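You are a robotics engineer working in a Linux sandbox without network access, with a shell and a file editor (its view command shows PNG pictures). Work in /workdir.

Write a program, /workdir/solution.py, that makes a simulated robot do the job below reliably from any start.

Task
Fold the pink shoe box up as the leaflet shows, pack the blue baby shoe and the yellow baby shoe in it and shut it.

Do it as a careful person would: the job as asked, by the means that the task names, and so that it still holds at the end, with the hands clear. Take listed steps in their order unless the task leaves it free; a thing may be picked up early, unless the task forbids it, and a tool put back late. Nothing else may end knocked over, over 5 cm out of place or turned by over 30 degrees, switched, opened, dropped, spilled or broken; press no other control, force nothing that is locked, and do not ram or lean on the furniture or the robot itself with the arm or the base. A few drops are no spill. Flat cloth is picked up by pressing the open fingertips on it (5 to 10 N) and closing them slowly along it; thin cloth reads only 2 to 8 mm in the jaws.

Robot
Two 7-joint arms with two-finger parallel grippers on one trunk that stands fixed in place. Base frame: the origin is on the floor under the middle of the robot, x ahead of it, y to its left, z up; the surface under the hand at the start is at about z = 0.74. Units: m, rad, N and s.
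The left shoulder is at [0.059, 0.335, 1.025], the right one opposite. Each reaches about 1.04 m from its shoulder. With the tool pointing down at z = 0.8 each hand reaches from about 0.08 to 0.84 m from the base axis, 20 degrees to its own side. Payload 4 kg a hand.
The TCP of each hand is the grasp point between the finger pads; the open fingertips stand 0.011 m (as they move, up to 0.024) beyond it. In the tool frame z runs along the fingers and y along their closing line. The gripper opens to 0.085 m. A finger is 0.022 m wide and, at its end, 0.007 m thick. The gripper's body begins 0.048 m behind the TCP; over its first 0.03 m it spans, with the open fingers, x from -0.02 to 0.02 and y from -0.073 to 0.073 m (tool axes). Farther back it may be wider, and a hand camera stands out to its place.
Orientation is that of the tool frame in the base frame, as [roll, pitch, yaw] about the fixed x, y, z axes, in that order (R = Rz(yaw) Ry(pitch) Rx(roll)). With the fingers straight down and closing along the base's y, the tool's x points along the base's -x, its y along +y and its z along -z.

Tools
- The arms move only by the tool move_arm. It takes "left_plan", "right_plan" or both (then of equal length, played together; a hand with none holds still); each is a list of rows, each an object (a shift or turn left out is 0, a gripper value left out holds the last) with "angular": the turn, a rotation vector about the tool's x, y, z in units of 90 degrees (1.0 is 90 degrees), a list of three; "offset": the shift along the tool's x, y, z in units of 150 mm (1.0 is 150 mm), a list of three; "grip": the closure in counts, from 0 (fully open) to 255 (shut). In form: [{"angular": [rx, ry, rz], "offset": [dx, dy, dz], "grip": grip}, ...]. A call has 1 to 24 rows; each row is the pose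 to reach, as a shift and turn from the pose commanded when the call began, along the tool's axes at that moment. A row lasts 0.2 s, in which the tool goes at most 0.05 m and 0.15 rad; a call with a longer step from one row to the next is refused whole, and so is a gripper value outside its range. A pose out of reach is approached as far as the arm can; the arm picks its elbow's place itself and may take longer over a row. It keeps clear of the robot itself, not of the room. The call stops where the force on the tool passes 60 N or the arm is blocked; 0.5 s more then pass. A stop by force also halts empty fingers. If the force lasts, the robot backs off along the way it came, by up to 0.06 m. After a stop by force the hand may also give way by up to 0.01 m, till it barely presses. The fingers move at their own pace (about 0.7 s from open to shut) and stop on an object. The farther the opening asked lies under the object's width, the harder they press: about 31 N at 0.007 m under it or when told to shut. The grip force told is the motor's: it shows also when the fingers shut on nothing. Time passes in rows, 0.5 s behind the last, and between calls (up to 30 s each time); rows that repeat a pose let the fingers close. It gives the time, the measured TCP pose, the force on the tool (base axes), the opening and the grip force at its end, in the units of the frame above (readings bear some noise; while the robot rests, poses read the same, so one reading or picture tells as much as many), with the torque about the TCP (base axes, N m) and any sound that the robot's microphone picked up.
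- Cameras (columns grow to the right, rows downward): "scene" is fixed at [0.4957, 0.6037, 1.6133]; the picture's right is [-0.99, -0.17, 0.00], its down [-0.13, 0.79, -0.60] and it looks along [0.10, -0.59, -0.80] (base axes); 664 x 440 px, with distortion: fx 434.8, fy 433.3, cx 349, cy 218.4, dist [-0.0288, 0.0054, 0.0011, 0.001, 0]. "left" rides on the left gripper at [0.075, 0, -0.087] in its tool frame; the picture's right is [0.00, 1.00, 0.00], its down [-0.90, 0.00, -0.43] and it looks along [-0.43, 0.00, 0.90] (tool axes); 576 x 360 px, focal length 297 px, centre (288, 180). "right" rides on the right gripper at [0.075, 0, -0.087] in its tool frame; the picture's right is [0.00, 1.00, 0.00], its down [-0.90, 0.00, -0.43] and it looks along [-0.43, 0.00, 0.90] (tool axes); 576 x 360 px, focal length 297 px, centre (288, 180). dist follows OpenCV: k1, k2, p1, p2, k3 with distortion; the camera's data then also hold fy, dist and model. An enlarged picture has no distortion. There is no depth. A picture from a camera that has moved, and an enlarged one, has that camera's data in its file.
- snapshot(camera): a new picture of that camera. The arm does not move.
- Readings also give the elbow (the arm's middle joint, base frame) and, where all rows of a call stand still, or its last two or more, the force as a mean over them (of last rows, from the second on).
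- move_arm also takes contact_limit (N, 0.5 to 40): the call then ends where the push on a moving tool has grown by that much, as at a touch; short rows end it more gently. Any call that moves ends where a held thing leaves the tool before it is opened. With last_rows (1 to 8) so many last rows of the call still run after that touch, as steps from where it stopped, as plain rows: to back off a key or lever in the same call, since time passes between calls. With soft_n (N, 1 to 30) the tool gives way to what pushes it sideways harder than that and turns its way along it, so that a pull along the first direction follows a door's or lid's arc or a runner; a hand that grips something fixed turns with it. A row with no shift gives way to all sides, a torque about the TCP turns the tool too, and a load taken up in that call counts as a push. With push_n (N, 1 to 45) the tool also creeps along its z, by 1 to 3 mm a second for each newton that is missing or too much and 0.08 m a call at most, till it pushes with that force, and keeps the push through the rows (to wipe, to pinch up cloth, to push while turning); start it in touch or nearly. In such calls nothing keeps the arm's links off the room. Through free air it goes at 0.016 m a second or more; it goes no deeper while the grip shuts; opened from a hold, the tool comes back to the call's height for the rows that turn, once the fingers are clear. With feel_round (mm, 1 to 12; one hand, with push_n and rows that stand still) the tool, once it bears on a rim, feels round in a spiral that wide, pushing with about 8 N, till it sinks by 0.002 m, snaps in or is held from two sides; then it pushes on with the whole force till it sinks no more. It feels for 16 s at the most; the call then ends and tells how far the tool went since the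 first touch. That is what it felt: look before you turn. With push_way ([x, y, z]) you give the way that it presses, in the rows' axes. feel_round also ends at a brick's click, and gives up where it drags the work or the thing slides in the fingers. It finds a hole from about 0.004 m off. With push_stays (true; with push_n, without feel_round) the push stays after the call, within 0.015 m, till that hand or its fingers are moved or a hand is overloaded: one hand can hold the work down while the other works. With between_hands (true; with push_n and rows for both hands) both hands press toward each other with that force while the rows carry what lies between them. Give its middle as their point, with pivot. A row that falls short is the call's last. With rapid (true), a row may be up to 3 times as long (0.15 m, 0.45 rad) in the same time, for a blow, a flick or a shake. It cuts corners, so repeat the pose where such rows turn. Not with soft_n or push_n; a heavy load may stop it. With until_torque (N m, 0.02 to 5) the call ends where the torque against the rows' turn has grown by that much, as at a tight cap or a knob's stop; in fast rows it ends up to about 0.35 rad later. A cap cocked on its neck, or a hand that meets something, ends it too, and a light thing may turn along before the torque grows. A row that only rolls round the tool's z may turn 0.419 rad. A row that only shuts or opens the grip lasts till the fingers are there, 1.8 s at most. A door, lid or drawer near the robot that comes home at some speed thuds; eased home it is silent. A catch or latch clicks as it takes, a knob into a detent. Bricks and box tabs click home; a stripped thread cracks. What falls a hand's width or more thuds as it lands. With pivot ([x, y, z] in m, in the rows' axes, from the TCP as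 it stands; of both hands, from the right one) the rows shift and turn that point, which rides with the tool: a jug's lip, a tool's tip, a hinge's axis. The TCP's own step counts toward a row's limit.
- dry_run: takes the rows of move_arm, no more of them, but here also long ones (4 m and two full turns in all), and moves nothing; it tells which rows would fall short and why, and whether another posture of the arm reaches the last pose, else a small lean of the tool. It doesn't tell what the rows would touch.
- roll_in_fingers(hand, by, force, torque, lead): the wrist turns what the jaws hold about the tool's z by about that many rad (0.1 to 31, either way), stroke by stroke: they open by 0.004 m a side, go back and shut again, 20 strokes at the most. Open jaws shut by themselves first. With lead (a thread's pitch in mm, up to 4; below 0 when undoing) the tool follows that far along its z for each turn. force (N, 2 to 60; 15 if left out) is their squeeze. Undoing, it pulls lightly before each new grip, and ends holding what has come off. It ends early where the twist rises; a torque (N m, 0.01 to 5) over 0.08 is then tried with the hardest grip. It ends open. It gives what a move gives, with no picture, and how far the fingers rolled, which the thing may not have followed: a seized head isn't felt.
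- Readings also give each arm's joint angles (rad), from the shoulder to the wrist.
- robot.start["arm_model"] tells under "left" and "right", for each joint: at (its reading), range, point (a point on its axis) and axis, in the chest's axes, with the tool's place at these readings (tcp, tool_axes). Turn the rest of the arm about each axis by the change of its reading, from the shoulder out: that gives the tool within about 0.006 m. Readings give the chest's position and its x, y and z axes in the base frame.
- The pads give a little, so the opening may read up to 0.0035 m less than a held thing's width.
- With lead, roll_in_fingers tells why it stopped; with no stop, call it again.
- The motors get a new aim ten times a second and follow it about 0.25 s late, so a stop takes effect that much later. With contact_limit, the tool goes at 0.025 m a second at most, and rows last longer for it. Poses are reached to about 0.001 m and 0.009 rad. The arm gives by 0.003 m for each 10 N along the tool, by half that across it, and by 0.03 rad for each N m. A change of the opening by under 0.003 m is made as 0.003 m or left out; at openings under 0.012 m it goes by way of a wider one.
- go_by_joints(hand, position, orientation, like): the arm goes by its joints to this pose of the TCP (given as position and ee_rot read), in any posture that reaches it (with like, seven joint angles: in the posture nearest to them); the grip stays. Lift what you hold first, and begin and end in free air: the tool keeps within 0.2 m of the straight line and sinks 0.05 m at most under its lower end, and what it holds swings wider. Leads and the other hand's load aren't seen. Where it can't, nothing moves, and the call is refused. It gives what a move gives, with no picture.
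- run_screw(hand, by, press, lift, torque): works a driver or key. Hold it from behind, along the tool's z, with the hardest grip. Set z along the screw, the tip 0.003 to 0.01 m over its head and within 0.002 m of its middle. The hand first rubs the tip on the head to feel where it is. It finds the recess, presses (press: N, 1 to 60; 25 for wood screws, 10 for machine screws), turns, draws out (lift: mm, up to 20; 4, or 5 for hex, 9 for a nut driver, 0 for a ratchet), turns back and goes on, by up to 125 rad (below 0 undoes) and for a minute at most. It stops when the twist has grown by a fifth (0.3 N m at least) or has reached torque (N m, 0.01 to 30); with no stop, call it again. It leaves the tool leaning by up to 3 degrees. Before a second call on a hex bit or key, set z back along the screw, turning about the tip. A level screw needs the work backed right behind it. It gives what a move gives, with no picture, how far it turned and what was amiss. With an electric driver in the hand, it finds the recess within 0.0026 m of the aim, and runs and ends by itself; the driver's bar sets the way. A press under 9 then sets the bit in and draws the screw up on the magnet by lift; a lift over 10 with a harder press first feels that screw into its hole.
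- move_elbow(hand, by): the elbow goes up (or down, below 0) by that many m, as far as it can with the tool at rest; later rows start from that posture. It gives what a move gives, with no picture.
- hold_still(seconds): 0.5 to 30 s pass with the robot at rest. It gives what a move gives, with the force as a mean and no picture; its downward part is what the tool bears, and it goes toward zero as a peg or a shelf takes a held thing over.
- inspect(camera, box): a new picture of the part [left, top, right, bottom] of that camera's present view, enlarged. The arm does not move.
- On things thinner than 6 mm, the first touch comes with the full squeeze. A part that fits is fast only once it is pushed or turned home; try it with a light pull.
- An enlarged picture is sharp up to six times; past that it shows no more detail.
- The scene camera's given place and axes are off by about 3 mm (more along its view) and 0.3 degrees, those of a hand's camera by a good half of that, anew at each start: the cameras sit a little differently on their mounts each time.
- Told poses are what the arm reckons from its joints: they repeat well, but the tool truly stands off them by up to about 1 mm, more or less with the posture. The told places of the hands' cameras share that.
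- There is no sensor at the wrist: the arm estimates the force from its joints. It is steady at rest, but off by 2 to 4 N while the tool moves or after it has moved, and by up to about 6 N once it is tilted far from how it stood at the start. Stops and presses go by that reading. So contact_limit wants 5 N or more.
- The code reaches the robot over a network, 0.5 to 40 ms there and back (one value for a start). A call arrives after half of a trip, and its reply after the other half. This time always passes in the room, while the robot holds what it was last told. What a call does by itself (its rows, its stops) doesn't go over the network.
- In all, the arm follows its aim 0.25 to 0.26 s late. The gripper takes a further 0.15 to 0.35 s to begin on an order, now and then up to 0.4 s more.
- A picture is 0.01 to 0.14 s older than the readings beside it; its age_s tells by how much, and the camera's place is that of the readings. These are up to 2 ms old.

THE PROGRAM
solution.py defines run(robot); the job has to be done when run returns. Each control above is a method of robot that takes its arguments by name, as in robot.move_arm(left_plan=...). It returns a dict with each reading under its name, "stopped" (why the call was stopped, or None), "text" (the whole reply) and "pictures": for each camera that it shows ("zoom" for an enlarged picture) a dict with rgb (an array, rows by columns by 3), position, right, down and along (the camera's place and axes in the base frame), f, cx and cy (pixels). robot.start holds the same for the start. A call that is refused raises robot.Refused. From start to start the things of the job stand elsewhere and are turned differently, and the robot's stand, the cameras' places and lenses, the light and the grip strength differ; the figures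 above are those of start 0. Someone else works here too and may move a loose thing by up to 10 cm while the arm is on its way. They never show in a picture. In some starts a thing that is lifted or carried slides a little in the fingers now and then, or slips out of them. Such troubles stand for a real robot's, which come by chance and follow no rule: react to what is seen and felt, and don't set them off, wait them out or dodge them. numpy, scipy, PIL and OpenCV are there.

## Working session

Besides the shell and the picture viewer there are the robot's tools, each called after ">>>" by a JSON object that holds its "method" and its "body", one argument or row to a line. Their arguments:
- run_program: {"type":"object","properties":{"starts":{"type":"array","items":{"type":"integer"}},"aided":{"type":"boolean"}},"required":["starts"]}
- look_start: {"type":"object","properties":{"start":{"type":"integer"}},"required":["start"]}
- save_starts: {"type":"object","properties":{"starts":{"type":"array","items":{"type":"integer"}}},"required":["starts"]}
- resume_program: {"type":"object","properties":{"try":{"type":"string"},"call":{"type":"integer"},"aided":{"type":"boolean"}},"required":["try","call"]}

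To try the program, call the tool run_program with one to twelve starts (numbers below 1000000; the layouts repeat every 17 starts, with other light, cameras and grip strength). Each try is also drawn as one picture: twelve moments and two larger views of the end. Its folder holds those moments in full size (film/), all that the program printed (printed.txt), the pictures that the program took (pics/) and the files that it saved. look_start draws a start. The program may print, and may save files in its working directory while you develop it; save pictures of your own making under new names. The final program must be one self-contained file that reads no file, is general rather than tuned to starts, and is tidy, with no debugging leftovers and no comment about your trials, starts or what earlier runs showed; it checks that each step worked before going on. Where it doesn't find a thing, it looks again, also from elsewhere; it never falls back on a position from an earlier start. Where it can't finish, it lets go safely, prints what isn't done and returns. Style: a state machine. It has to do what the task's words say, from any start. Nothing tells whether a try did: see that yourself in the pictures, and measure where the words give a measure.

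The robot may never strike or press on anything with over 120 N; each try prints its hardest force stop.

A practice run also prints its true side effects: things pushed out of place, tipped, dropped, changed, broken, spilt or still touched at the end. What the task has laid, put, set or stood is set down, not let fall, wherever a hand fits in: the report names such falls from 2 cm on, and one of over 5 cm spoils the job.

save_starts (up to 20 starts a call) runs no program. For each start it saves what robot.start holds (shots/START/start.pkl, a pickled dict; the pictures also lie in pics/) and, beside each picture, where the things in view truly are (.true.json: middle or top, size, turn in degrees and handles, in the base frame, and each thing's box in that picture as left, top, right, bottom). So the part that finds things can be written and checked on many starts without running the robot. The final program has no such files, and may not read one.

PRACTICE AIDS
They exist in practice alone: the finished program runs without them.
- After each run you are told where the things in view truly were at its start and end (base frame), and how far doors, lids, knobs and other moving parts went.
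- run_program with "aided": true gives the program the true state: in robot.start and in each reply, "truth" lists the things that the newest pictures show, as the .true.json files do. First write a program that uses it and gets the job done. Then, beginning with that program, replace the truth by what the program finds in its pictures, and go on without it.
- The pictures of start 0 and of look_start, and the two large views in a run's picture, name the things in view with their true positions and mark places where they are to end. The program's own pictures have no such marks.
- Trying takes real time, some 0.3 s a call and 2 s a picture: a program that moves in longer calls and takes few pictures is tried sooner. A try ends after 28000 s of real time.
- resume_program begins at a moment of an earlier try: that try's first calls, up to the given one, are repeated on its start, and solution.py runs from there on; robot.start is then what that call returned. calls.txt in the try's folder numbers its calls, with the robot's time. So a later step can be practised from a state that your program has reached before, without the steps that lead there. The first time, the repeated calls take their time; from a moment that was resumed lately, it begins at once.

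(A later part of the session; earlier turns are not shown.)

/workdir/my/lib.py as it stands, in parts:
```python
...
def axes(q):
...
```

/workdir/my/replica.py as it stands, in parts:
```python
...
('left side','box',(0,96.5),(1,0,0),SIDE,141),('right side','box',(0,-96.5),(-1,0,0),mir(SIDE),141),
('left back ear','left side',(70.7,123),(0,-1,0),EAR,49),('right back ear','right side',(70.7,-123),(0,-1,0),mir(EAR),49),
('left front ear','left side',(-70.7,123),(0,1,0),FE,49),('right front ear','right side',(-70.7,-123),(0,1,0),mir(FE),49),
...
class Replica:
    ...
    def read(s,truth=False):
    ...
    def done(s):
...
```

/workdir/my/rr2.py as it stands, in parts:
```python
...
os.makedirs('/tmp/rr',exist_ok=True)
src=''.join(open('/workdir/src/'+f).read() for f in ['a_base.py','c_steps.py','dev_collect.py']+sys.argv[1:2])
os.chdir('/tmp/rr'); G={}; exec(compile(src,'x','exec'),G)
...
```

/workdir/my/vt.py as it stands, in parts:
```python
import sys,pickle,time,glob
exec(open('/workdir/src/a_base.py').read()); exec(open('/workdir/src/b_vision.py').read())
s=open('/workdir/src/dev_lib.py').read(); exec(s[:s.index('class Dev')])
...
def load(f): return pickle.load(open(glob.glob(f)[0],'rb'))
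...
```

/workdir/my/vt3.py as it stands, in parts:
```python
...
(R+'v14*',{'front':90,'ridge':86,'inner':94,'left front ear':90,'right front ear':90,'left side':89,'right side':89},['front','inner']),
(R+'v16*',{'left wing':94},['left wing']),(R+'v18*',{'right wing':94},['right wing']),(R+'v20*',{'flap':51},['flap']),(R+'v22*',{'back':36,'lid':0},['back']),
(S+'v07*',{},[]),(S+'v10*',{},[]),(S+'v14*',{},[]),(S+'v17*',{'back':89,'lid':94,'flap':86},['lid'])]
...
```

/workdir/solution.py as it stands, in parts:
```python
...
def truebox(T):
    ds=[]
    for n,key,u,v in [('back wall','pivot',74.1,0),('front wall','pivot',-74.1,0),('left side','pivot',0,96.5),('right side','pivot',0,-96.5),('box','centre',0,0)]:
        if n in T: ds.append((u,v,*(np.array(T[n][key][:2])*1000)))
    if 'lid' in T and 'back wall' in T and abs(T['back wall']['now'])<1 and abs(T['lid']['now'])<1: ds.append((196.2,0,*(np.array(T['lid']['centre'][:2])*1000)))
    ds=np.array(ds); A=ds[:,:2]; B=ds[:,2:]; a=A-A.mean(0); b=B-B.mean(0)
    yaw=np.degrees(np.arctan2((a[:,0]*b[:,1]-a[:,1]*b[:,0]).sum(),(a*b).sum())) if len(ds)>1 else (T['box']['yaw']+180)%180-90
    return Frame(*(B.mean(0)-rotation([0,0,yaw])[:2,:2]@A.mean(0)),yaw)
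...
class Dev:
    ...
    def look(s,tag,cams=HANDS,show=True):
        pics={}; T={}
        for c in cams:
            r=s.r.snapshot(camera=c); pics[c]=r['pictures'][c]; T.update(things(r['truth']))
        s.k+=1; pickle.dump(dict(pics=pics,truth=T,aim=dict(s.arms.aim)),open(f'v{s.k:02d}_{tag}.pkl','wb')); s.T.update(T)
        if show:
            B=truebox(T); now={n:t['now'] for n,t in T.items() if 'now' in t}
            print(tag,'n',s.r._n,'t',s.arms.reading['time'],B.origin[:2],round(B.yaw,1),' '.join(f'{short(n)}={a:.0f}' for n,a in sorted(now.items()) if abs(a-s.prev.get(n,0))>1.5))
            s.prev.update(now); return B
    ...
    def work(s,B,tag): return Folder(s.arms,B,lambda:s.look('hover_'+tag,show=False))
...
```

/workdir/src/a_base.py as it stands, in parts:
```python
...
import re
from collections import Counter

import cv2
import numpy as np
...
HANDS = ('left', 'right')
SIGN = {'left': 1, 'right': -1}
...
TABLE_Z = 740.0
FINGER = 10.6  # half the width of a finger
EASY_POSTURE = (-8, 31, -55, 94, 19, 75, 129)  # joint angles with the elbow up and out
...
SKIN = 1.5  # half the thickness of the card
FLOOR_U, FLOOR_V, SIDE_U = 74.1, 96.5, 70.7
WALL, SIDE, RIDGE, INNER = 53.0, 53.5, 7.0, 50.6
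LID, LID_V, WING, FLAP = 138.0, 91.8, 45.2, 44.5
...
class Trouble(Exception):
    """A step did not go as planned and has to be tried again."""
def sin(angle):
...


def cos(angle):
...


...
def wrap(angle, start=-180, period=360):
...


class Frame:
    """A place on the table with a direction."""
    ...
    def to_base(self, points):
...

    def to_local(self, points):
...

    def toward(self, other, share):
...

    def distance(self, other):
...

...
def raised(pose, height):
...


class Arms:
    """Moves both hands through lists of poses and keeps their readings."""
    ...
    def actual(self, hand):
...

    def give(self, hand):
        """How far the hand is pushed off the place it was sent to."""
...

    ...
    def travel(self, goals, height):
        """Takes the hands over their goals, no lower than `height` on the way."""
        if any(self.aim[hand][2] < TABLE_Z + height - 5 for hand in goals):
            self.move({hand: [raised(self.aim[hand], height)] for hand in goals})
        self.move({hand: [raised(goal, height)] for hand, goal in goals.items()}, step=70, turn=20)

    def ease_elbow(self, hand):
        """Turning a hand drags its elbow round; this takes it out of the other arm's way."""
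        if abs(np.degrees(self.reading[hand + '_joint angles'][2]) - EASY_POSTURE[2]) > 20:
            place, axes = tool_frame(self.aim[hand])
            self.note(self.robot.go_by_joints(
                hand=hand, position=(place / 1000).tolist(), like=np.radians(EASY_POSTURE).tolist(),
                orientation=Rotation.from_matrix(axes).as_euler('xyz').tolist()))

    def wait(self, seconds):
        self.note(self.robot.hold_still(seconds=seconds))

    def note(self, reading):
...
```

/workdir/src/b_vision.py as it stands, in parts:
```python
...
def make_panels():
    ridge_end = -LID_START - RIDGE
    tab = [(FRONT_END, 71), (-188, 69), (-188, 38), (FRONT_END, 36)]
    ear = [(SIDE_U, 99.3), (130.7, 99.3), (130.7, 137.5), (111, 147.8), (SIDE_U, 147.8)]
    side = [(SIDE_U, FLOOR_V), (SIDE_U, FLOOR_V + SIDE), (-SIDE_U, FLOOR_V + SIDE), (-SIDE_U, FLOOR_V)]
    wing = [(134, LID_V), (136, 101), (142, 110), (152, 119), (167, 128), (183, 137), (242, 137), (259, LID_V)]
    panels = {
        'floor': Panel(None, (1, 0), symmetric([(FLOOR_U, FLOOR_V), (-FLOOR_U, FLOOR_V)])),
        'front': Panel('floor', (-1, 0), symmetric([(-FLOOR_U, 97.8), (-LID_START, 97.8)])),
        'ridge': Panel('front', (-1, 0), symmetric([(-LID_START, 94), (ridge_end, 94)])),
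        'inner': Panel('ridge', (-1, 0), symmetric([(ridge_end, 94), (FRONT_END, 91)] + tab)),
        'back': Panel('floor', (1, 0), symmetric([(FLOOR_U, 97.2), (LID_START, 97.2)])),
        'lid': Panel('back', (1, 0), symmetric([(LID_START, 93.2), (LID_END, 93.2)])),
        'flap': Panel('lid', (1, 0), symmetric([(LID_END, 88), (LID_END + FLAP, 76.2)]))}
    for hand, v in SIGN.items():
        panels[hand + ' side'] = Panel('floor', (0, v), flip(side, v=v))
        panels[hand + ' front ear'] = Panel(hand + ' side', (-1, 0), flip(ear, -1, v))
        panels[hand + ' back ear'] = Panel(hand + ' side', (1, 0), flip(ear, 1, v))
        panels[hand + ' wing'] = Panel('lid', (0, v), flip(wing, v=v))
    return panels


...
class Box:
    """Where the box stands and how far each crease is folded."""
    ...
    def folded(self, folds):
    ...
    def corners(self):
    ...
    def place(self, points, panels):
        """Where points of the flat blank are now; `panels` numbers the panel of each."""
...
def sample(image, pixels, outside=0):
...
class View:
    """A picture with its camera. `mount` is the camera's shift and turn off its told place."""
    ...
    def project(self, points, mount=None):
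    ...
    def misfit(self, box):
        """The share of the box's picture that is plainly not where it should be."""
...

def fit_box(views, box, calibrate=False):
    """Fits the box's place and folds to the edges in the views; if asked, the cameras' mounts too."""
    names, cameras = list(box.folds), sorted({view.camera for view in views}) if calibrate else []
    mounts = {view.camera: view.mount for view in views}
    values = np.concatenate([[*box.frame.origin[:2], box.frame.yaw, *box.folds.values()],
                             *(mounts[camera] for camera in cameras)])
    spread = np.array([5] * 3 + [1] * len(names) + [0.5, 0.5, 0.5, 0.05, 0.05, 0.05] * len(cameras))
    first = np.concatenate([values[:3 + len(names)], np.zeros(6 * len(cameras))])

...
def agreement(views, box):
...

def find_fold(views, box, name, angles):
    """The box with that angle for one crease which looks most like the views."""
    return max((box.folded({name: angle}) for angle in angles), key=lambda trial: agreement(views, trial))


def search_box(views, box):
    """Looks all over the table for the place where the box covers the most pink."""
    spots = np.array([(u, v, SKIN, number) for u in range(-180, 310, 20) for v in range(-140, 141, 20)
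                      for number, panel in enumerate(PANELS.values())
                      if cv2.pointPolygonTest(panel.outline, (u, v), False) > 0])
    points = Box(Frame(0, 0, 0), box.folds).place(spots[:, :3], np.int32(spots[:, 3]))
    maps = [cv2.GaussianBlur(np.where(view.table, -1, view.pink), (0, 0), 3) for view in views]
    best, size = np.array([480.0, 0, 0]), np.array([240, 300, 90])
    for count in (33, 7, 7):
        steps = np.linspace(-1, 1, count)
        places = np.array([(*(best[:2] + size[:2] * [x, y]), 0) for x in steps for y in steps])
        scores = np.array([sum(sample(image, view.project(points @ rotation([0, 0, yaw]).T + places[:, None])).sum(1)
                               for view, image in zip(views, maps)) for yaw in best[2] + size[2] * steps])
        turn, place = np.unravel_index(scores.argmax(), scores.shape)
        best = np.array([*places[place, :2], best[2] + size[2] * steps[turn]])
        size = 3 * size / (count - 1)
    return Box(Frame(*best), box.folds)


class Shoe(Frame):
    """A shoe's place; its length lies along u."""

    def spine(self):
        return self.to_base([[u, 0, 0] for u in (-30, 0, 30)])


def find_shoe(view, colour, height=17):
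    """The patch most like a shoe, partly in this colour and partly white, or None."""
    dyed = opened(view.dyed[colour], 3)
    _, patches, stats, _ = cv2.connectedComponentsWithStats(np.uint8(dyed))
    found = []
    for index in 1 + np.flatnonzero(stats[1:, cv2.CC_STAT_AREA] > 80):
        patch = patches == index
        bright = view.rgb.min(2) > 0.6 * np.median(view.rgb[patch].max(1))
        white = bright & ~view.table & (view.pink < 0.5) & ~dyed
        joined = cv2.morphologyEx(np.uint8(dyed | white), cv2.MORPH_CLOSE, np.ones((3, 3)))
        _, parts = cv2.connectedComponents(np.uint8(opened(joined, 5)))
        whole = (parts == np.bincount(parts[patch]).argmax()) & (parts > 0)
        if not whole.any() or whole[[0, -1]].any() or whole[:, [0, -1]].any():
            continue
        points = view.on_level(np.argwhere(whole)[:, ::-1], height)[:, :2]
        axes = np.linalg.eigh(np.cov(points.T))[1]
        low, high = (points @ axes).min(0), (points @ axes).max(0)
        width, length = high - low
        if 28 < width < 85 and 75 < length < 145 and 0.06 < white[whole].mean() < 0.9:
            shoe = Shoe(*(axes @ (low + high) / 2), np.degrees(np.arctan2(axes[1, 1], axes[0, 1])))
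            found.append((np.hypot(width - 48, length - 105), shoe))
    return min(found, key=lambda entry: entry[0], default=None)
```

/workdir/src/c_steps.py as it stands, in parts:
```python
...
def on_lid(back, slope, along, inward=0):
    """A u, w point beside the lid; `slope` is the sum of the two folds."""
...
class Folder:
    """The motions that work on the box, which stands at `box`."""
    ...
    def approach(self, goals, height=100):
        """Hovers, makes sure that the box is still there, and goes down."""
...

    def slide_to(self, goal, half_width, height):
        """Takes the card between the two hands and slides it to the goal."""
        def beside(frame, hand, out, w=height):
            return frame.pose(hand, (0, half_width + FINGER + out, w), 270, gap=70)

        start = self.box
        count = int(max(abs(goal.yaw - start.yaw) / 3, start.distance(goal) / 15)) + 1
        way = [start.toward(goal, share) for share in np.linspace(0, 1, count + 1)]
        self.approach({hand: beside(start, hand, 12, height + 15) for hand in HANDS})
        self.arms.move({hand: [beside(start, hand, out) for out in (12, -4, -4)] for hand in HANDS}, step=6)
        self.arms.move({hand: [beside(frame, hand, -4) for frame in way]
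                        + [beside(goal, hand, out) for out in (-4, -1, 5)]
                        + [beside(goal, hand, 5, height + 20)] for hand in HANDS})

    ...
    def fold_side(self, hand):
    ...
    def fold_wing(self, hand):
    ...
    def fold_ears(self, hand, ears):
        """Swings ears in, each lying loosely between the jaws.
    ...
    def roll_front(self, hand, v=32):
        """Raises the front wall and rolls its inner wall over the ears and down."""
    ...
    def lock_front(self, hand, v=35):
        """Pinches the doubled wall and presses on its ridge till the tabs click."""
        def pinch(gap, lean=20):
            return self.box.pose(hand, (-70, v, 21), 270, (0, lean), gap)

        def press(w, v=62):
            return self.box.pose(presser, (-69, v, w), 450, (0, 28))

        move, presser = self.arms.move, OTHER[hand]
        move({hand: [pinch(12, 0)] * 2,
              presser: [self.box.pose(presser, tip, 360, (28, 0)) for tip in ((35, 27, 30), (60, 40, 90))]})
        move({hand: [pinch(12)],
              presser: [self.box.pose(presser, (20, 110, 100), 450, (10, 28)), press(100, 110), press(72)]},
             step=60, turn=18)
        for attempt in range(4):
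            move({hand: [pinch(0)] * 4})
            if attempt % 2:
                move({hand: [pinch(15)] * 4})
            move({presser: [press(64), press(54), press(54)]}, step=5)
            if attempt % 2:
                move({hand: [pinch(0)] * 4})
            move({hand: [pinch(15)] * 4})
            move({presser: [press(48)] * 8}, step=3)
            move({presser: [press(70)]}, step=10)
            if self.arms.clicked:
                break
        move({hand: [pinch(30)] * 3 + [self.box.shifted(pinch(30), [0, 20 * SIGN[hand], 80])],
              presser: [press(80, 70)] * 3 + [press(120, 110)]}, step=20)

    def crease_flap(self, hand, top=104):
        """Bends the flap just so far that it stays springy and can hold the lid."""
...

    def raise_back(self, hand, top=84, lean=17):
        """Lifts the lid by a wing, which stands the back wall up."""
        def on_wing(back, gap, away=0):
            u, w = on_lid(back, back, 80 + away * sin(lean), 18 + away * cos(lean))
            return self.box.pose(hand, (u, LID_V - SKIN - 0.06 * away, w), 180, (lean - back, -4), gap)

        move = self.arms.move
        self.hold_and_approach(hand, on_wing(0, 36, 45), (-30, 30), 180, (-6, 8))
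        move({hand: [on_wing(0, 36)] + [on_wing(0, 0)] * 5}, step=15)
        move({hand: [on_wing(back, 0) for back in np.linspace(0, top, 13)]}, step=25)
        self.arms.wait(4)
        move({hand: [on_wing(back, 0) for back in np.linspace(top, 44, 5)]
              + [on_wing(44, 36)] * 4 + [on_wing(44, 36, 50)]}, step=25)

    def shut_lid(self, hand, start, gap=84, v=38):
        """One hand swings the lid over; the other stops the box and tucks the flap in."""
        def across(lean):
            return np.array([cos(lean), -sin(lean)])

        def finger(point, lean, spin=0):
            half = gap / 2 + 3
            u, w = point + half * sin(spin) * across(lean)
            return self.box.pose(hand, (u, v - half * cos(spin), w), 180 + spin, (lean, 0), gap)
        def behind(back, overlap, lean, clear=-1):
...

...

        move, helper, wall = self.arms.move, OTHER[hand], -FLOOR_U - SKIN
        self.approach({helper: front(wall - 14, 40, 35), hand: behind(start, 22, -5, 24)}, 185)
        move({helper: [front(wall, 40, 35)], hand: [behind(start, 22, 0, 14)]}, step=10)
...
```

```bash
cd /workdir/src; cat > d_job.py <<'E'


# ------------------------------------------------------------------ the shoes

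LANE = 38  # each shoe lies this far from the middle of the box
CARRY = 80  # height of the fingertips at which a shoe clears the walls
SWEPT = ((-188, 310, 98), (-131, 131, 150), (134, 259, 137), (-55, 55, 190))  # u from, u to, v
WORKED_ON = SWEPT + ((100, 260, 180),)


def room(shoe, start, bench):
    """How far a shoe is from all that the card and the fingers pass over."""
    def gap(frame, areas):
        u, v, _ = frame.to_local(shoe.spine()).T
        return min(np.hypot(u - np.clip(u, low, high), np.maximum(abs(v) - half, 0)).min()
                   for low, high, half in areas)

    way = [start.toward(bench, share) for share in np.linspace(0, 1, 9)]
    return min(gap(bench, WORKED_ON), *(gap(frame, SWEPT) for frame in way)) - 25


def lane_of(shoe, box, slack=0):
    """The side of the box (1 left, -1 right) in which a shoe lies well, or 0."""
    u, v, _ = box.to_local(shoe.spine()).T
    side = np.sign(v[1])
    return side * np.all((abs(u - 3) < 43 + slack) & (abs(side * v - 45) < 21 + slack))


def carry_shoe(arms, hand, shoe, goal, floor, look_closer, height):
    """Picks a shoe up by its waist and sets it down at the goal, `floor` over the table."""
    def over(place, w, gap):
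        heading = 180 + SIGN[hand] * wrap(SIGN[hand] * place.yaw, -25, 180)
        return np.array([*place.origin[:2], TABLE_Z + w, heading, 0, 0, gap])

    arms.travel({hand: over(shoe, 120, 76)}, height)
    arms.move({hand: [over(shoe, 120, 76)] * 2})
    shoe = look_closer()
    arms.move({hand: [over(shoe, 62, 76)] * 2})
    if arms.move({hand: [over(shoe, 11, 76)]}, step=7, touch=12):
        raise Trouble('a finger met something beside the shoe')
    arms.move({hand: [over(shoe, 9, 50)] + [over(shoe, 9, 0)] * 5}, step=20)
    width = arms.width(hand)
    if not 22 < width < 56:
        raise Trouble('the shoe is not in the jaws')
    grip = width - 10
    arms.move({hand: [over(shoe, 9, grip), over(shoe, CARRY, grip), over(goal, CARRY, grip)]},
              step=35, turn=12, carrying=True)
    arms.move({hand: [over(goal, floor + 9, grip)]}, step=7, touch=10, carrying=True)
    if arms.actual(hand)[2] > TABLE_Z + floor + 28:
        arms.move({hand: [over(goal, CARRY, grip), over(shoe, CARRY, grip)]}, step=35, turn=12, carrying=True)
        arms.move({hand: [over(shoe, 9, grip)]}, step=7, touch=10, carrying=True)
    released = np.array([*arms.aim[hand][:6], width + 9])
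    arms.move({hand: [released] * 4 + [raised(released, 70)]}, step=25)


# ---------------------------------------------------------- the state machine

STATES = ('find', 'clear', 'square', 'calibrate', 'left side', 'right side', 'left ears', 'right ears',
          'front', 'left wing', 'right wing', 'flap', 'back', 'blue shoe', 'yellow shoe', 'lid')
COLOURS = ('blue', 'yellow')
TRIES = 5
BENCH_X = 387  # here the box's floor is on the table and the flap is within reach
LOOKOUTS = ((470, 190), (410, 320), (530, 130), (520, 320))

# For each folding state, where its creases have to come to rest: least, usual, most.
RESTS = {'front': {'front': (82, 90, 100), 'ridge': (60, 86, 120), 'inner': (60, 94, 120)},
         'flap': {'flap': (36, 51, 90)},
         'back': {'back': (26, 36, 90), 'lid': (-20, 0, 60)},
         'lid': {'back': (82, 89, 100), 'lid': (86, 93, 110)}}
for side in HANDS:
    ears = f'{side} front ear', f'{side} back ear'
    RESTS[f'{side} side'] = {f'{side} side': (78, 85, 105), **dict.fromkeys(ears, (-60, -12, 100))}
    RESTS[f'{side} ears'] = dict.fromkeys(ears, (70, 84, 105))
    RESTS[f'{side} wing'] = {f'{side} wing': (87, 94, 125)}


class Job:
    """Acts in one state, looks at the outcome, and goes to the first state that is not done."""

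    def __init__(self, robot):
        self.robot = robot
        self.arms = Arms(robot)
        self.mounts = {camera: np.zeros(6) for camera in (*HANDS, 'scene')}
        self.views = []
        self.box = Box(Frame(470, 0, 0))
        self.box_seen = False
        self.bench = None
        self.shoes = {}
        self.done = set()
        self.tries = Counter()

    def run(self):
        state = 'find'
        while state and self.tries[state] < TRIES + 3 * (state in ('find', 'square')):
            self.tries[state] += 1
            for step in (self.act, self.check):
                try:
                    step(state)
                except (Trouble, self.robot.Refused) as trouble:
                    print(f'{state}: {trouble}')
                    self.let_go()
            state = next((state for state in STATES if not self.is_done(state)), None)
        if state:
            print('Not done:', ', '.join(STATES[STATES.index(state):]))
        else:
            print('The box is folded, packed and shut.')

    def is_done(self, state):
        if state == 'find':
            return self.box_seen and len(self.shoes) == len(COLOURS)
        if 'lid' in self.done:
            return True
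        if state == 'clear':
            return not self.shoes_in_the_way()
        if state == 'square':
            return self.on_bench()
        if state.endswith('shoe'):
            return self.packed(state.split()[0])
        return state in self.done

    def act(self, state):
        *which, action = state.split()
        getattr(self, 'do_' + action)(*which)

    def check(self, state):
        """Measures the box; a folding state is done if its creases rest where they should."""
        if state == 'find':
            return
        rests = RESTS.get(state, {})
        self.box = self.box.folded({crease: usual for crease, (_, usual, _) in rests.items()})
        self.box_seen = False
        self.view_from(self.box.frame, (115 if state.endswith(('wing', 'flap')) else 10, 130, 215), 180, (10, 0))
        self.locate(HANDS, rests)
        at_rest = all(least < self.box.folds[crease] < most for crease, (least, _, most) in rests.items())
        if rests and self.box_seen and at_rest and (state != 'front' or self.arms.clicked):
            self.done.add(state)

    # Looking

    def look(self, cameras):
        return [View(camera, self.robot.snapshot(camera=camera)['pictures'][camera], self.mounts[camera])
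                for camera in cameras]

    def headroom(self):
        """A height at which the fingertips pass over the box."""
        return 245 if self.tries['lid'] else max(120, self.box.corners()[:, 2].max() - TABLE_Z + 35)

    def view_from(self, frame, tip, heading, lean):
        goals = {hand: frame.pose(hand, tip, heading, lean) for hand in HANDS}
        self.arms.travel(goals, self.headroom())
        if heading == 180:
            for hand in HANDS:
                self.arms.ease_elbow(hand)

    def locate(self, cameras, creases=()):
        """Takes pictures and finds the box, the angles of these creases, and the shoes."""
        self.views = self.look(cameras)
        close, box = self.views[:2], self.box
        for search in (False, True):
            box = fit_box(close, search_box(self.views, box) if search else box)
            for crease in 2 * list(creases):
                box = find_fold(close, box, crease)
            box = fit_box(close, box)
            self.box_seen = max(view.misfit(box) for view in close) < 0.03 and agreement(close, box) > 20000
            if self.box_seen:
                self.box = box
                break
        for colour in COLOURS:
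            found = list(filter(None, (find_shoe(view, colour) for view in self.views)))
            if found:
                self.shoes[colour] = min(found, key=lambda shoe: shoe.doubt)

    def confirm(self):
        if max(view.misfit(self.box) for view in self.look(HANDS)) > 0.09:
            raise Trouble('the box has been moved')

    # What has to hold

    def worker(self):
        return 'left' if self.bench.origin[1] >= 0 else 'right'

    def on_bench(self):
        u, v, _ = self.bench.to_local(self.box.frame.origin)
        return bool(self.tries['square']) and -7 < u < 15 and abs(v) < 22 and abs(self.box.frame.yaw) < 5

    def shoes_in_the_way(self):
        if 'back' in self.done:
            return []
        start = self.box.frame
        return [colour for colour, shoe in self.shoes.items()
                if room(shoe, start, start if self.on_bench() else self.bench) < 5]

    def packed(self, colour):
        slack = 0 if self.tries[colour + ' shoe'] < 3 else 12
        return bool(self.tries['lid'] or lane_of(self.shoes[colour], self.box.frame, slack))

    # The states

    def folder(self):
        return Folder(self.arms, self.box.frame, self.confirm)

    def do_find(self):
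        x, y = LOOKOUTS[(self.tries['find'] - 1) % len(LOOKOUTS)]
        self.view_from(Frame(x, 0, 0), (0, y, 300), 180, (15, 0))
        self.locate((*HANDS, 'scene'), self.box.folds)
        if self.bench is None and self.is_done('find'):
            def merit(bench):
                least = min(room(shoe, self.box.frame, bench) for shoe in self.shoes.values())
                return min(least, 25) - 0.1 * abs(bench.origin[1])

            self.bench = max((Frame(BENCH_X, y, 0) for y in range(-30, 31, 5)), key=merit)

    def do_clear(self):
        colour = self.shoes_in_the_way()[0]
        shoe = self.shoes[colour]

        def is_free(spot):
            points = spot.to_base([(u, v, 0) for u in range(-60, 61, 20) for v in range(-60, 61, 20)])
            bare = np.max([sample(np.float32(view.table), view.project(points)) for view in self.views], 0) > 0.5
            own = np.linalg.norm(points[:, None] - shoe.spine(), axis=2).min(1) < 45
            return room(spot, self.box.frame, self.bench) > 22 and (bare | own).mean() > 0.95

        side = np.sign(shoe.origin[1] - self.box.frame.origin[1])
        spots = [Shoe(x, side * y, 0) for x in range(370, 541, 20) for y in range(190, 421, 10)]
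        spot = next(filter(is_free, sorted(spots, key=shoe.distance)), None)
        if spot is None:
            self.shoes.pop(colour)
            raise Trouble('no free place in view for the shoe')
        self.move_shoe(colour, spot, 0)

    def do_square(self):
        self.folder().slide_to(self.bench, [hand for hand in HANDS if f'{hand} side' in self.done], self.headroom())

    def do_calibrate(self):
        """Views of the flat blank from two directions tell how the cameras sit on the hands."""
        views = self.views[:2]
        self.view_from(self.box.frame, (60, 130, 190), 270, (0, 25))
        views += self.look(HANDS)
        box = fit_box(views, self.box, calibrate=True)
        if max(view.misfit(box) for view in views) > 0.03:
            raise Trouble('the box has been moved')
        self.mounts.update({view.camera: view.mount for view in views})
        self.done.add('calibrate')

    def do_side(self, hand):
        self.folder().fold_side(hand)

    def do_ears(self, hand):
        ears = [(end, self.box.folds[f'{hand} {name} ear']) for end, name in ((-1, 'front'), (1, 'back'))]
        self.folder().fold_ears(hand, [(end, angle) for end, angle in ears if angle < 76])

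    def do_front(self):
        self.arms.clicked = False
        self.folder().roll_front(self.worker())
        self.folder().lock_front(self.worker())
        self.box = self.box.folded({f'{hand} {part}': 90 for hand in HANDS for part in ('side', 'front ear')})

    def do_wing(self, hand):
        self.folder().fold_wing(hand)

    def do_flap(self):
        self.folder().crease_flap(self.worker())

    def do_back(self):
        self.folder().raise_back(self.worker(), max(0, self.box.folds.get('back', 0)))

    def do_shoe(self, colour):
        frame = self.box.frame
        taken = sum(lane_of(shoe, frame, 12) for other, shoe in self.shoes.items() if other != colour)
        side = -taken or np.sign(frame.to_local(self.shoes[colour].origin)[1])
        self.move_shoe(colour, Frame(*frame.to_base([3, side * LANE, 0])[:2], frame.yaw), 2 * SKIN)

    def do_lid(self):
        u, w = on_lid(self.box.folds['back'], self.box.folds['back'] + self.box.folds['lid'], LID)
        start = min(np.degrees(np.arctan2(w, u - FLOOR_U)) - 3, 68)
        self.folder().shut_lid(self.worker(), start, 185 if self.tries['lid'] == 1 else 245)
        self.box = self.box.folded({'flap': 86, 'left back ear': 90, 'right back ear': 90})

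    def move_shoe(self, colour, goal, floor):
        shoe = self.shoes.pop(colour)
        hand = 'left' if shoe.origin[1] + goal.origin[1] > 2 * self.box.frame.origin[1] else 'right'

        def look_closer():
            view, = self.look([hand])
            seen = find_shoe(view, colour)
            if seen is None or seen.distance(shoe) > 30 or view.misfit(self.box) > 0.15:
                raise Trouble('the shoe or the box has been moved')
            return seen

        carry_shoe(self.arms, hand, shoe, goal, floor, look_closer, self.headroom())

    def let_go(self):
        """Opens fingers that pinch something and lifts both hands off the work."""
        opened_up = {}
        for hand in HANDS:
            pose, width = self.arms.actual(hand), self.arms.width(hand)
            opened_up[hand] = np.array([*pose[:6], min(width + 10, 85) if width > 1.5 else 0])
        try:
            self.arms.move({hand: [pose] * 4 + [raised(pose, 110)] for hand, pose in opened_up.items()}, step=15)
        except (Trouble, self.robot.Refused) as trouble:
            print(f'letting go: {trouble}')


def run(robot):
    Job(robot).run()
E
python3 - <<'E'
s=open('b_vision.py').read()
old=s[s.index("def find_fold"):s.index("def search_box")]
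new='''def find_fold(views, box, crease):
    """The box with that angle for one crease which looks most like the views."""
    now = box.folds[crease]
    trials = [box.folded({crease: angle}) for angle in np.arange(wrap(now, -30, 4), 150, 4)]
    return max(trials, key=lambda trial: agreement(views, trial) - abs(trial.folds[crease] - now))


'''
s=s.replace(old,new)
s=s.replace('''    """A shoe's place; its length lies along u."""
''','''    """A shoe's place; its length lies along u. `doubt` is how far its size was off."""

    def __init__(self, x, y, yaw, doubt=0):
        super().__init__(x, y, yaw)
        self.doubt = doubt
''')
old=s[s.index("            shoe = Shoe("):]
new='''            yaw = np.degrees(np.arctan2(axes[1, 1], axes[0, 1]))
            found.append(Shoe(*(axes @ (low + high) / 2), yaw, np.hypot(width - 48, length - 105)))
    return min(found, key=lambda shoe: shoe.doubt, default=None)
'''
s=s.replace(old,new)
open('b_vision.py','w').write(s)

s=open('a_base.py').read()
s=s.replace("self.move({hand: [raised(goal, height)] for hand, goal in goals.items()}, step=70, turn=20)","self.move({hand: [raised(goal, height)] * 2 for hand, goal in goals.items()}, step=70, turn=20)")
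old=s[s.index("            self.note(self.robot.go_by_joints("):s.index("    def wait")]
new='''            with suppress(self.robot.Refused):
                self.note(self.robot.go_by_joints(
                    hand=hand, position=(place / 1000).tolist(), like=np.radians(EASY_POSTURE).tolist(),
                    orientation=Rotation.from_matrix(axes).as_euler('xyz').tolist()))

'''
s=s.replace(old,new).replace("from collections import Counter\n","from collections import Counter\nfrom contextlib import suppress\n")
open('a_base.py','w').write(s)

s=open('c_steps.py').read()
old=s[s.index("    def slide_to"):s.index("        start = self.box\n")]
new='''    def slide_to(self, goal, standing, height):
        """Slides the card to the goal between both hands; `standing` names the sides that are up."""
        def beside(frame, hand, out, w=-0.3):
            edge, lean = (FLOOR_V + SKIN, 14) if hand in standing else (FLOOR_V + SIDE, 0)
            tip = (0, edge + FINGER * cos(lean) + out + max(w, 0) * sin(lean), w)
            return frame.pose(hand, tip, 270, (0, lean), 70)

'''
s=s.replace(old,new)
s=s.replace("self.approach({hand: beside(start, hand, 12, height + 15) for hand in HANDS})","self.approach({hand: beside(start, hand, 12, 15) for hand in HANDS}, height)")
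s=s.replace("beside(goal, hand, 5, height + 20)","beside(goal, hand, 5, 20)")
s=s.replace("[press(48)] * 8","[press(44)] * 8")
old=s[s.index("    def raise_back"):s.index("        self.arms.wait(4)")]
new=old.replace("hand, top=84","hand, start, top=84").replace("on_wing(0,","on_wing(start,").replace("np.linspace(0, top","np.linspace(start, top")
s=s.replace(old,new)
s=s.replace("def shut_lid(self, hand, start, gap=84","def shut_lid(self, hand, start, height, gap=84").replace("behind(start, 22, -5, 24)}, 185)","behind(start, 22, -5, 24)}, height)")
open('c_steps.py','w').write(s)
E
cat > dev_wrap.py <<'E'


import pickle, traceback
np.set_printoptions(precision=1,suppress=True,linewidth=200)
def short(n): return ''.join(w[0] for w in n.split()).upper() if ' ' in n else n
def instrument(job):
    robot=job.robot; arms=job.arms; note=arms.note; mv=arms.move; look=job.look; check=job.check; k=[0]; prev={}; cur=['']
    def log(*a):
        with open('log.txt','a') as f: print(*a,file=f)
    def logged(reading):
        note(reading)
        extra=[l[:90] for l in reading['text'].split('\n') if not l.startswith(('stops so far','time','left_','right_','chest','left joints','right joints'))]
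        if extra: log('  TEXT',robot._n,extra)
    arms.note=logged
    def move(*a,**kw):
        try: return mv(*a,**kw)
        finally:
            for h in a[0]:
                R=arms.reading
                log(robot._n,R['time'],h[0],'q',arms.aim[h],'give',arms.give(h),'w',round(arms.width(h),1),'F',np.array(R[h+'_force']),'j',np.degrees(R.get(h+'_joint angles',[0])).round().astype(int))
    arms.move=move
    snap=robot.snapshot; pics={}
    class Tap:
        def __getattr__(s,n): return getattr(robot,n)
        def snapshot(s,camera):
            r=snap(camera=camera); pics[camera]=r['pictures'][camera]; return r
    job.robot=Tap()
    def state(): return dict(frame=(*job.box.frame.origin[:2],job.box.frame.yaw),folds=dict(job.box.folds),mounts=dict(job.mounts),done=set(job.done),tries=dict(job.tries),bench=job.bench and tuple(job.bench.origin[:2]),shoes={c:(*s.origin[:2],s.yaw) for c,s in job.shoes.items()},n=robot._n)
    def look2(cams):
        pics.clear(); V=look(cams); k[0]+=1
        pickle.dump(dict(pics=dict(pics),state=state()),open(f'v{k[0]:02d}.pkl','wb'))
        log('LOOK',k[0],'n',robot._n,'misfit before',[round(float(v.misfit(job.box)),3) for v in V]); return V
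    job.look=look2
    def check2(st):
        try: check(st)
        finally:
            b=job.box; sh={c:np.array([*b.frame.to_local(s.origin)[:2],wrap(s.yaw-b.frame.yaw,-90,180)]).round().astype(int) for c,s in job.shoes.items()}
            log('STATE',st,'v',k[0],'n',robot._n,'t',arms.reading['time'],'seen',job.box_seen,'ok',st in job.done,b.frame.origin[:2],round(b.frame.yaw,1),' '.join(f'{short(n)}={a:.0f}' for n,a in b.folds.items() if abs(a-prev.get(n,999))>1.5),*[f'{c[0]}{x}' for c,x in sh.items()],'mis',[round(float(v.misfit(b)),3) for v in job.views[:2]],'agr',int(agreement(job.views[:2],b)))
            prev.update(b.folds); pickle.dump(state(),open(f'state{robot._n}.pkl','wb'))
    job.check=check2
    return job
def restore(job,s):
    job.box=Box(Frame(*s['frame']),s['folds']); job.box_seen=True; job.mounts=s['mounts']; job.done=set(s['done']); job.tries=Counter(s['tries'])
    job.bench=Frame(*s['bench'],0); job.shoes={c:Shoe(*x) for c,x in s['shoes'].items()}
def run(robot):
    try: instrument(Job(robot)).run()
    except Exception: print(traceback.format_exc()[-900:])
E
cat > mk.sh <<'E'
#!/bin/bash
cd /workdir/src; cat a_base.py b_vision.py c_steps.py d_job.py "$@" > ../solution.py; python3 -m pyflakes ../solution.py 2>/dev/null; python3 -c "import ast;ast.parse(open('/workdir/solution.py').read())"
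E
chmod +x mk.sh; ./mk.sh dev_wrap.py
cat > ../my/room.py <<'E'
exec(open('/workdir/solution.py').read())
import json,glob
for s in range(17):
    T={}
    for f in glob.glob(f'/workdir/shots/{s}/**/*.true.json',recursive=True):
        j=json.load(open(f)); T.update({x['name']:x for x in (j if isinstance(j,list) else j['things'])})
    b=T['pink shoe box']; F=Frame(*np.array(b['centre'][:2])*1000,(b['yaw']+180)%180-90)
    S=[Shoe(*np.array(T[c+' baby shoe']['centre'][:2])*1000,T[c+' baby shoe']['yaw']) for c in COLOURS if c+' baby shoe' in T]
    G=max((Frame(BENCH_X,y,0) for y in range(-30,31,5)),key=lambda g:min(min(room(x,F,g) for x in S),25)-0.1*abs(g.origin[1]))
    print(s,F.origin[:2],F.yaw,'bench y',G.origin[1],[(x.origin[:2].tolist(),round(room(x,F,G))) for x in S])
E
python3 ../my/room.py
```

```text
0 [545. -54.] 39.0 bench y 0.0 [([525.0, 328.0], 93), ([461.0, -306.0], 7)]
1 [518.  39.] -24.0 bench y 0.0 [([496.0, 306.0], 38), ([509.0, -271.0], 42)]
2 [393. -50.] 8.0 bench y -25.0 [([386.0, 227.0], 7), ([396.0, -303.0], 6)]
3 [530. -22.] -35.0 bench y 0.0 [([479.0, 315.0], 74), ([479.0, -325.0], 78)]
4 [392.   0.] -12.0 bench y 15.0 [([350.0, 251.0], -7), ([431.0, -234.0], -11)]
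5 [457. 133.] -7.0 bench y 0.0 [([501.0, 353.0], -10), ([499.0, -262.0], 32)]
6 [378. -61.] -17.0 bench y 0.0 [([371.0, 266.0], 31), ([407.0, -352.0], 49)]
7 [392.  76.] -17.0 bench y 30.0 [([411.0, 320.0], 11), ([484.0, -183.0], -9)]
8 [397. -30.] -19.0 bench y -15.0 [([396.0, 256.0], 27), ([401.0, -305.0], 27)]
9 [533. -41.] -36.0 bench y 0.0 [([440.0, 238.0], 23), ([404.0, -268.0], 18)]
10 [374. -26.] 32.0 bench y -10.0 [([356.0, 257.0], 27), ([362.0, -313.0], 53)]
11 [499. -11.] -27.0 bench y 0.0 [([519.0, 291.0], 56), ([493.0, -294.0], 50)]
12 [545.  53.] -4.0 bench y 0.0 [([452.0, 314.0], 29), ([454.0, -322.0], 78)]
13 [ 525. -114.] 30.0 bench y -30.0 [([492.0, 157.0], -19), ([475.0, -378.0], 28)]
14 [410.  33.] 27.0 bench y 30.0 [([384.0, 413.0], 134), ([402.0, -229.0], 10)]
15 [441.  15.] -8.0 bench y 25.0 [([403.0, 270.0], 21), ([401.0, -229.0], 21)]
16 [ 472. -105.] -9.0 bench y -30.0 [([488.0, 204.0], 4), ([434.0, -357.0], 10)]
```

>>> {"method": "run_program", "body": {
  "starts": [38]
}}

```text
start 38: the program ran to its end; ended at 419 s after 250 calls; force stops 0; side effects: none; picture: runs/039_start38/film.png
truly, at the start (base frame, m): pink shoe box middle [0.392, 0.0, 0.741], turned -102.0 degrees; blue baby shoe middle [0.35, 0.251, 0.755], turned -110.0 degrees; pink shoe box inside top [0.394, -0.001, 0.743], turned -102.0 degrees; yellow baby shoe middle [0.431, -0.234, 0.755], turned 122.0 degrees; pink shoe box right back ear middle [0.464, -0.142, 0.741], turned to 0.0 degrees (shut 90.0, open 0.0); pink shoe box right lid wing middle [0.564, -0.152, 0.741], turned to 0.0 degrees (shut 90.0, open 0.0); pink shoe box right side middle [0.366, -0.121, 0.741], turned to 0.0 degrees (shut 90.0, open 0.0); pink shoe box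 lid middle [0.584, -0.042, 0.741], turned to 0.0 degrees (shut 90.0, open 0.0); pink shoe box back wall middle [0.491, -0.022, 0.741], turned to -0.0 degrees (shut 90.0, open 0.0); pink shoe box lid flap middle [0.673, -0.061, 0.741], turned to 0.0 degrees (shut 90.0, open 0.0); pink shoe box right front ear middle [0.269, -0.1, 0.741], turned to -0.0 degrees (shut 90.0, open 0.0); pink shoe box left side middle [0.418, 0.12, 0.741], turned to 0.0 degrees (shut 90.0, open 0.0); pink shoe box left back ear middle [0.516, 0.099, 0.741], turned to 0.0 degrees (shut 90.0, open 0.0); pink shoe box left front ear middle [0.32, 0.141, 0.741], turned to -0.0 degrees (shut 90.0, open 0.0); pink shoe box left lid wing middle [0.611, 0.067, 0.741], turned to 0.0 degrees (shut 90.0, open 0.0); pink shoe box front wall middle [0.294, 0.021, 0.741], turned to -0.0 degrees (shut 90.0, open 0.0)
truly, at the end (base frame, m): pink shoe box middle [0.391, 0.022, 0.741], turned -90.0 degrees; pink shoe box inside top [0.392, 0.022, 0.743], turned -90.0 degrees; pink shoe box right lid wing middle [0.396, -0.069, 0.771], turned to 95.2 degrees (shut 90.0, open 0.0); pink shoe box left lid wing middle [0.395, 0.112, 0.771], turned to 93.7 degrees (shut 90.0, open 0.0); pink shoe box right side middle [0.391, -0.075, 0.768], turned to 89.7 degrees (shut 90.0, open 0.0); pink shoe box left side middle [0.39, 0.118, 0.768], turned to 89.7 degrees (shut 90.0, open 0.0); pink shoe box lid middle [0.398, 0.022, 0.791], turned to 94.9 degrees (shut 90.0, open 0.0); pink shoe box right back ear middle [0.462, -0.045, 0.768], turned to 89.5 degrees (shut 90.0, open 0.0); pink shoe box wall top middle [0.32, 0.021, 0.794], turned to 92.5 degrees (shut 90.0, open 0.0); pink shoe box back wall middle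 [0.466, 0.022, 0.768], turned to 87.8 degrees (shut 90.0, open 0.0); pink shoe box inner wall middle [0.324, 0.021, 0.768], turned to 86.7 degrees (shut 90.0, open 0.0); pink shoe box lid flap middle [0.328, 0.021, 0.766], turned to 84.8 degrees (shut 90.0, open 0.0); pink shoe box front wall middle [0.316, 0.021, 0.768], turned to 89.5 degrees (shut 90.0, open 0.0)
truly, parts that move: pink shoe box right back ear turns from 90 (shut) to 0 (open) degrees: 0 at the start, -27.9 to 145.8 on the way, 89.5 at the end; pink shoe box right lid wing turns from 90 (shut) to 0 (open) degrees: 0 at the start, 0 to 163.5 on the way, 95.2 at the end; pink shoe box right side turns from 90 (shut) to 0 (open) degrees: 0 at the start, 0 to 147 on the way, 89.7 at the end; pink shoe box lid turns from 90 (shut) to 0 (open) degrees: 0 at the start, -0.1 to 95 on the way, 94.9 at the end; pink shoe box back wall turns from 90 (shut) to 0 (open) degrees: -0 at the start, -0.2 to 90.5 on the way, 87.8 at the end; pink shoe box lid flap turns from 90 (shut) to 0 (open) degrees: 0 at the start, 0 to 115 on the way, 84.8 at the end; pink shoe box right front ear turns from 90 (shut) to 0 (open) degrees: -0 at the start, -28 to 147 on the way, 89.6 at the end; pink shoe box left side turns from 90 (shut) to 0 (open) degrees: 0 at the start, 0 to 146.8 on the way, 89.7 at the end
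The box is folded, packed and shut.
```

View /workdir/runs/039_start38/film.png

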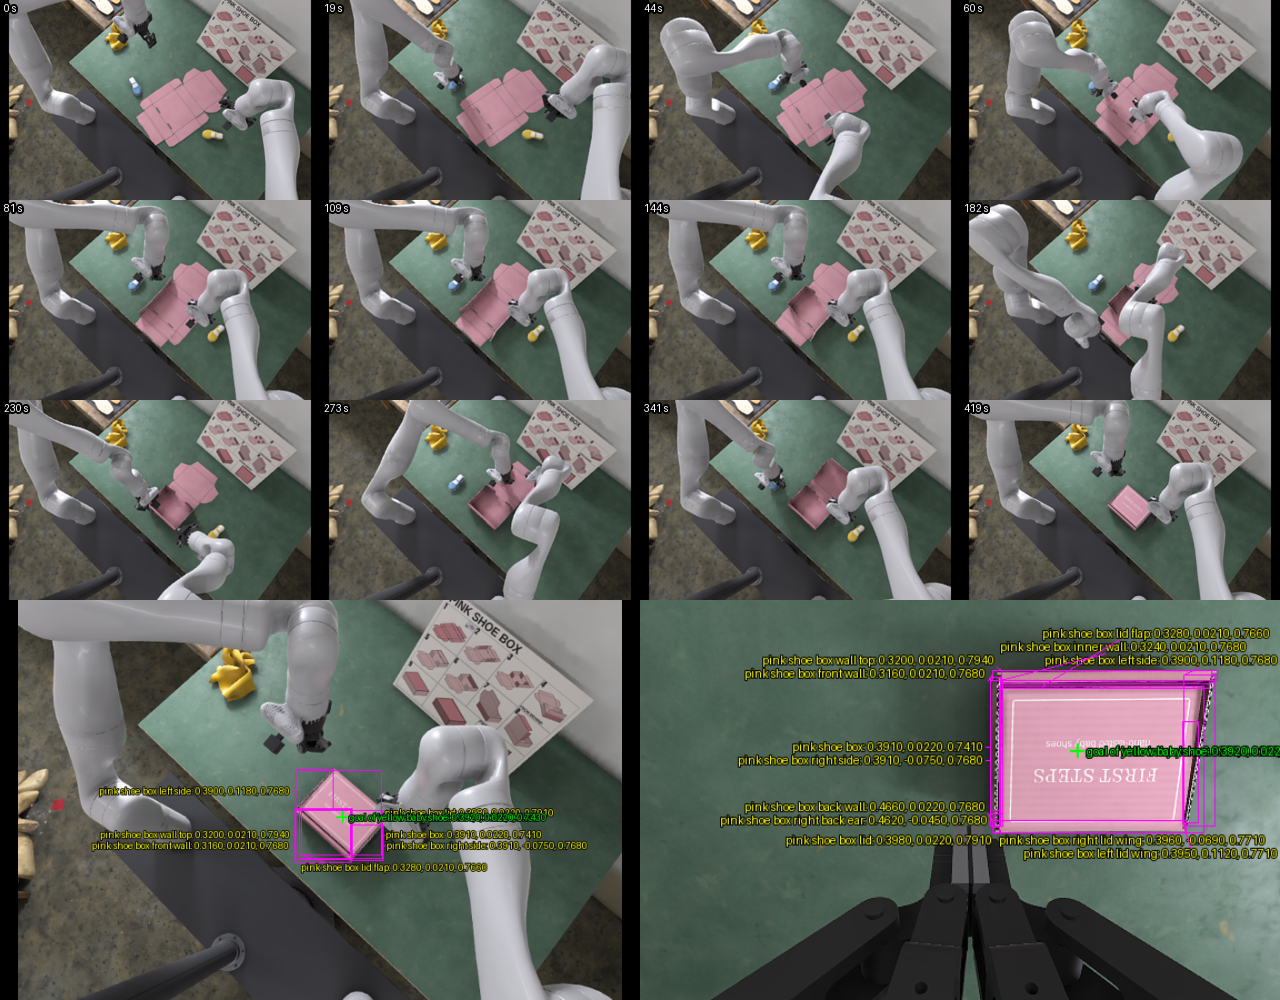

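```bash
cd /workdir; grep -E "STATE|TEXT" runs/039_start38/log.txt | cut -c1-210; grep LOOK runs/039_start38/log.txt | awk '{print $2,$7,$8}' | tr '\n' ' '
```

```text
STATE find v 1 n 5 t 1.2 seen True ok False [392.8   2.5] -12.3  b[-91 234  81] y[  86 -217  -44] mis [0.0, 0.0] agr 104549
  TEXT 13 ['stopped in row 11 (left hand): the force on the tool changed by as much as was asked; the ']
STATE clear v 3 n 18 t 23.1 seen True ok False [393.3   2.7] -12.2  y[  86 -216  -43] b[-76 246  14] mis [0.0, 0.0] agr 125443
STATE clear v 5 n 31 t 41.5 seen True ok False [393.1   1.9] -12.3  b[-76 247  14] y[ 104 -219    6] mis [0.0, 0.0] agr 124829
STATE square v 7 n 41 t 52.4 seen True ok False [388.   20.5] -0.3  b[-19 239   2] y[  62 -255   -7] mis [0.0, 0.0] agr 128509
STATE calibrate v 9 n 47 t 56.8 seen True ok True [387.8  19.1] -0.1  b[-19 241   3] y[  67 -258   -7] mis [0.0, 0.0] agr 126993
STATE left side v 11 n 61 t 81.3 seen True ok True [388.1  17.3] 0.8 LS=86 LFE=-13 LBE=-13 b[-15 243   2] y[  61 -257   -8] mis [0.0, 0.0] agr 120605
STATE right side v 13 n 76 t 108.7 seen True ok True [388.5  18.4] -0.1 RS=86 RFE=-12 RBE=-11 b[-19 241   3] y[  65 -257   -7] mis [0.0, 0.0] agr 113659
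STATE left ears v 15 n 95 t 143.5 seen True ok True [389.7  18.7] -0.1 LFE=84 LBE=83 b[-20 241   3] y[  64 -258   -7] mis [0.0, 0.0] agr 110467
STATE right ears v 17 n 114 t 178.4 seen True ok True [390.8  19.1] -0.3 RS=83 RFE=84 RBE=84 b[-21 240   3] y[  65 -258   -7] mis [0.0, 0.0] agr 105886
  TEXT 129 ['stopped in row 5 (left hand): the held thing left the tool; the commanded pose is now the ']
  TEXT 137 ['heard: click, click']
STATE front v 19 n 146 t 238.2 seen True ok True [390.4  23. ] -0.7 LS=91 LFE=90 RS=90 RFE=90 front=90 ridge=85 inner=93 b[-23 236   3] y[  66 -261   -6] mis [0.0, 0.0] agr 83706
STATE left wing v 21 n 160 t 263.8 seen True ok True [391.7  24.9] -1.3 LW=95 b[-27 234   4] y[  66 -261   -4] mis [0.0, 0.0] agr 100223
STATE right wing v 23 n 175 t 292.1 seen True ok True [393.4  22.6] -0.5 RW=95 b[-25 237   3] y[  61 -260   -5] mis [0.0, 0.0] agr 99999
STATE flap v 25 n 188 t 312.4 seen True ok True [393.7  22.9] 0.2 flap=49 b[-23 237   2] y[  57 -261   -5] mis [0.0, 0.0] agr 100901
STATE back v 27 n 201 t 334.3 seen True ok True [393.3  23. ] -0.6 LW=93 back=36 lid=1 b[-26 237   3] y[  62 -262   -7] mis [0.0, 0.0] agr 90209
STATE blue shoe v 29 n 214 t 353.3 seen True ok False [393.3  23. ] -0.6  y[  61 -261   -7] b[ 2 38  4] mis [0.0, 0.0] agr 82134
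STATE yellow shoe v 31 n 227 t 373.4 seen True ok False [393.6  22.8] -0.6  b[ 3 39  4] y[  3 -36   3] mis [0.0, 0.0] agr 74208
  TEXT 239 ['stopped in row 1 (left hand): the held thing left the tool; the commanded pose is now the ']
  TEXT 241 ['stopped in row 4 (left hand): the held thing left the tool; the commanded pose is now the ']
STATE lid v 33 n 251 t 419.1 seen True ok True [392.   21.6] 0.4 LBE=90 RBE=90 ridge=86 inner=93 LW=97 RW=97 flap=86 back=88 lid=92 b[ 5 40  3] y[  4 -35   2] mis [0.0, 0.0] agr 43197
1 [0.207, 0.197, 2 [0.0]  3 [0.0, 0.0] 4 [0.0]  5 [0.0, 0.0] 6 [0.0, 0.007] 7 [0.114, 0.122] 8 [0.0, 0.0] 9 [0.0, 0.0] 10 [0.0, 0.0] 11 [0.0, 0.0] 12 [0.0, 0.0] 13 [0.0, 0.0] 14 [0.0, 0.0] 15 [0.0, 0.0] 16 [0.0, 0.0] 17 [0.0, 0.0] 18 [0.0, 0.003] 19 [0.0, 0.0] 20 [0.0, 0.0] 21 [0.0, 0.0] 22 [0.0, 0.0] 23 [0.0, 0.0] 24 [0.0, 0.0] 25 [0.0, 0.0] 26 [0.002, 0.0] 27 [0.0, 0.0] 28 [0.0]  29 [0.0, 0.0] 30 [0.0]  31 [0.0, 0.0] 32 [0.0, 0.008] 33 [0.0, 0.0] 
```

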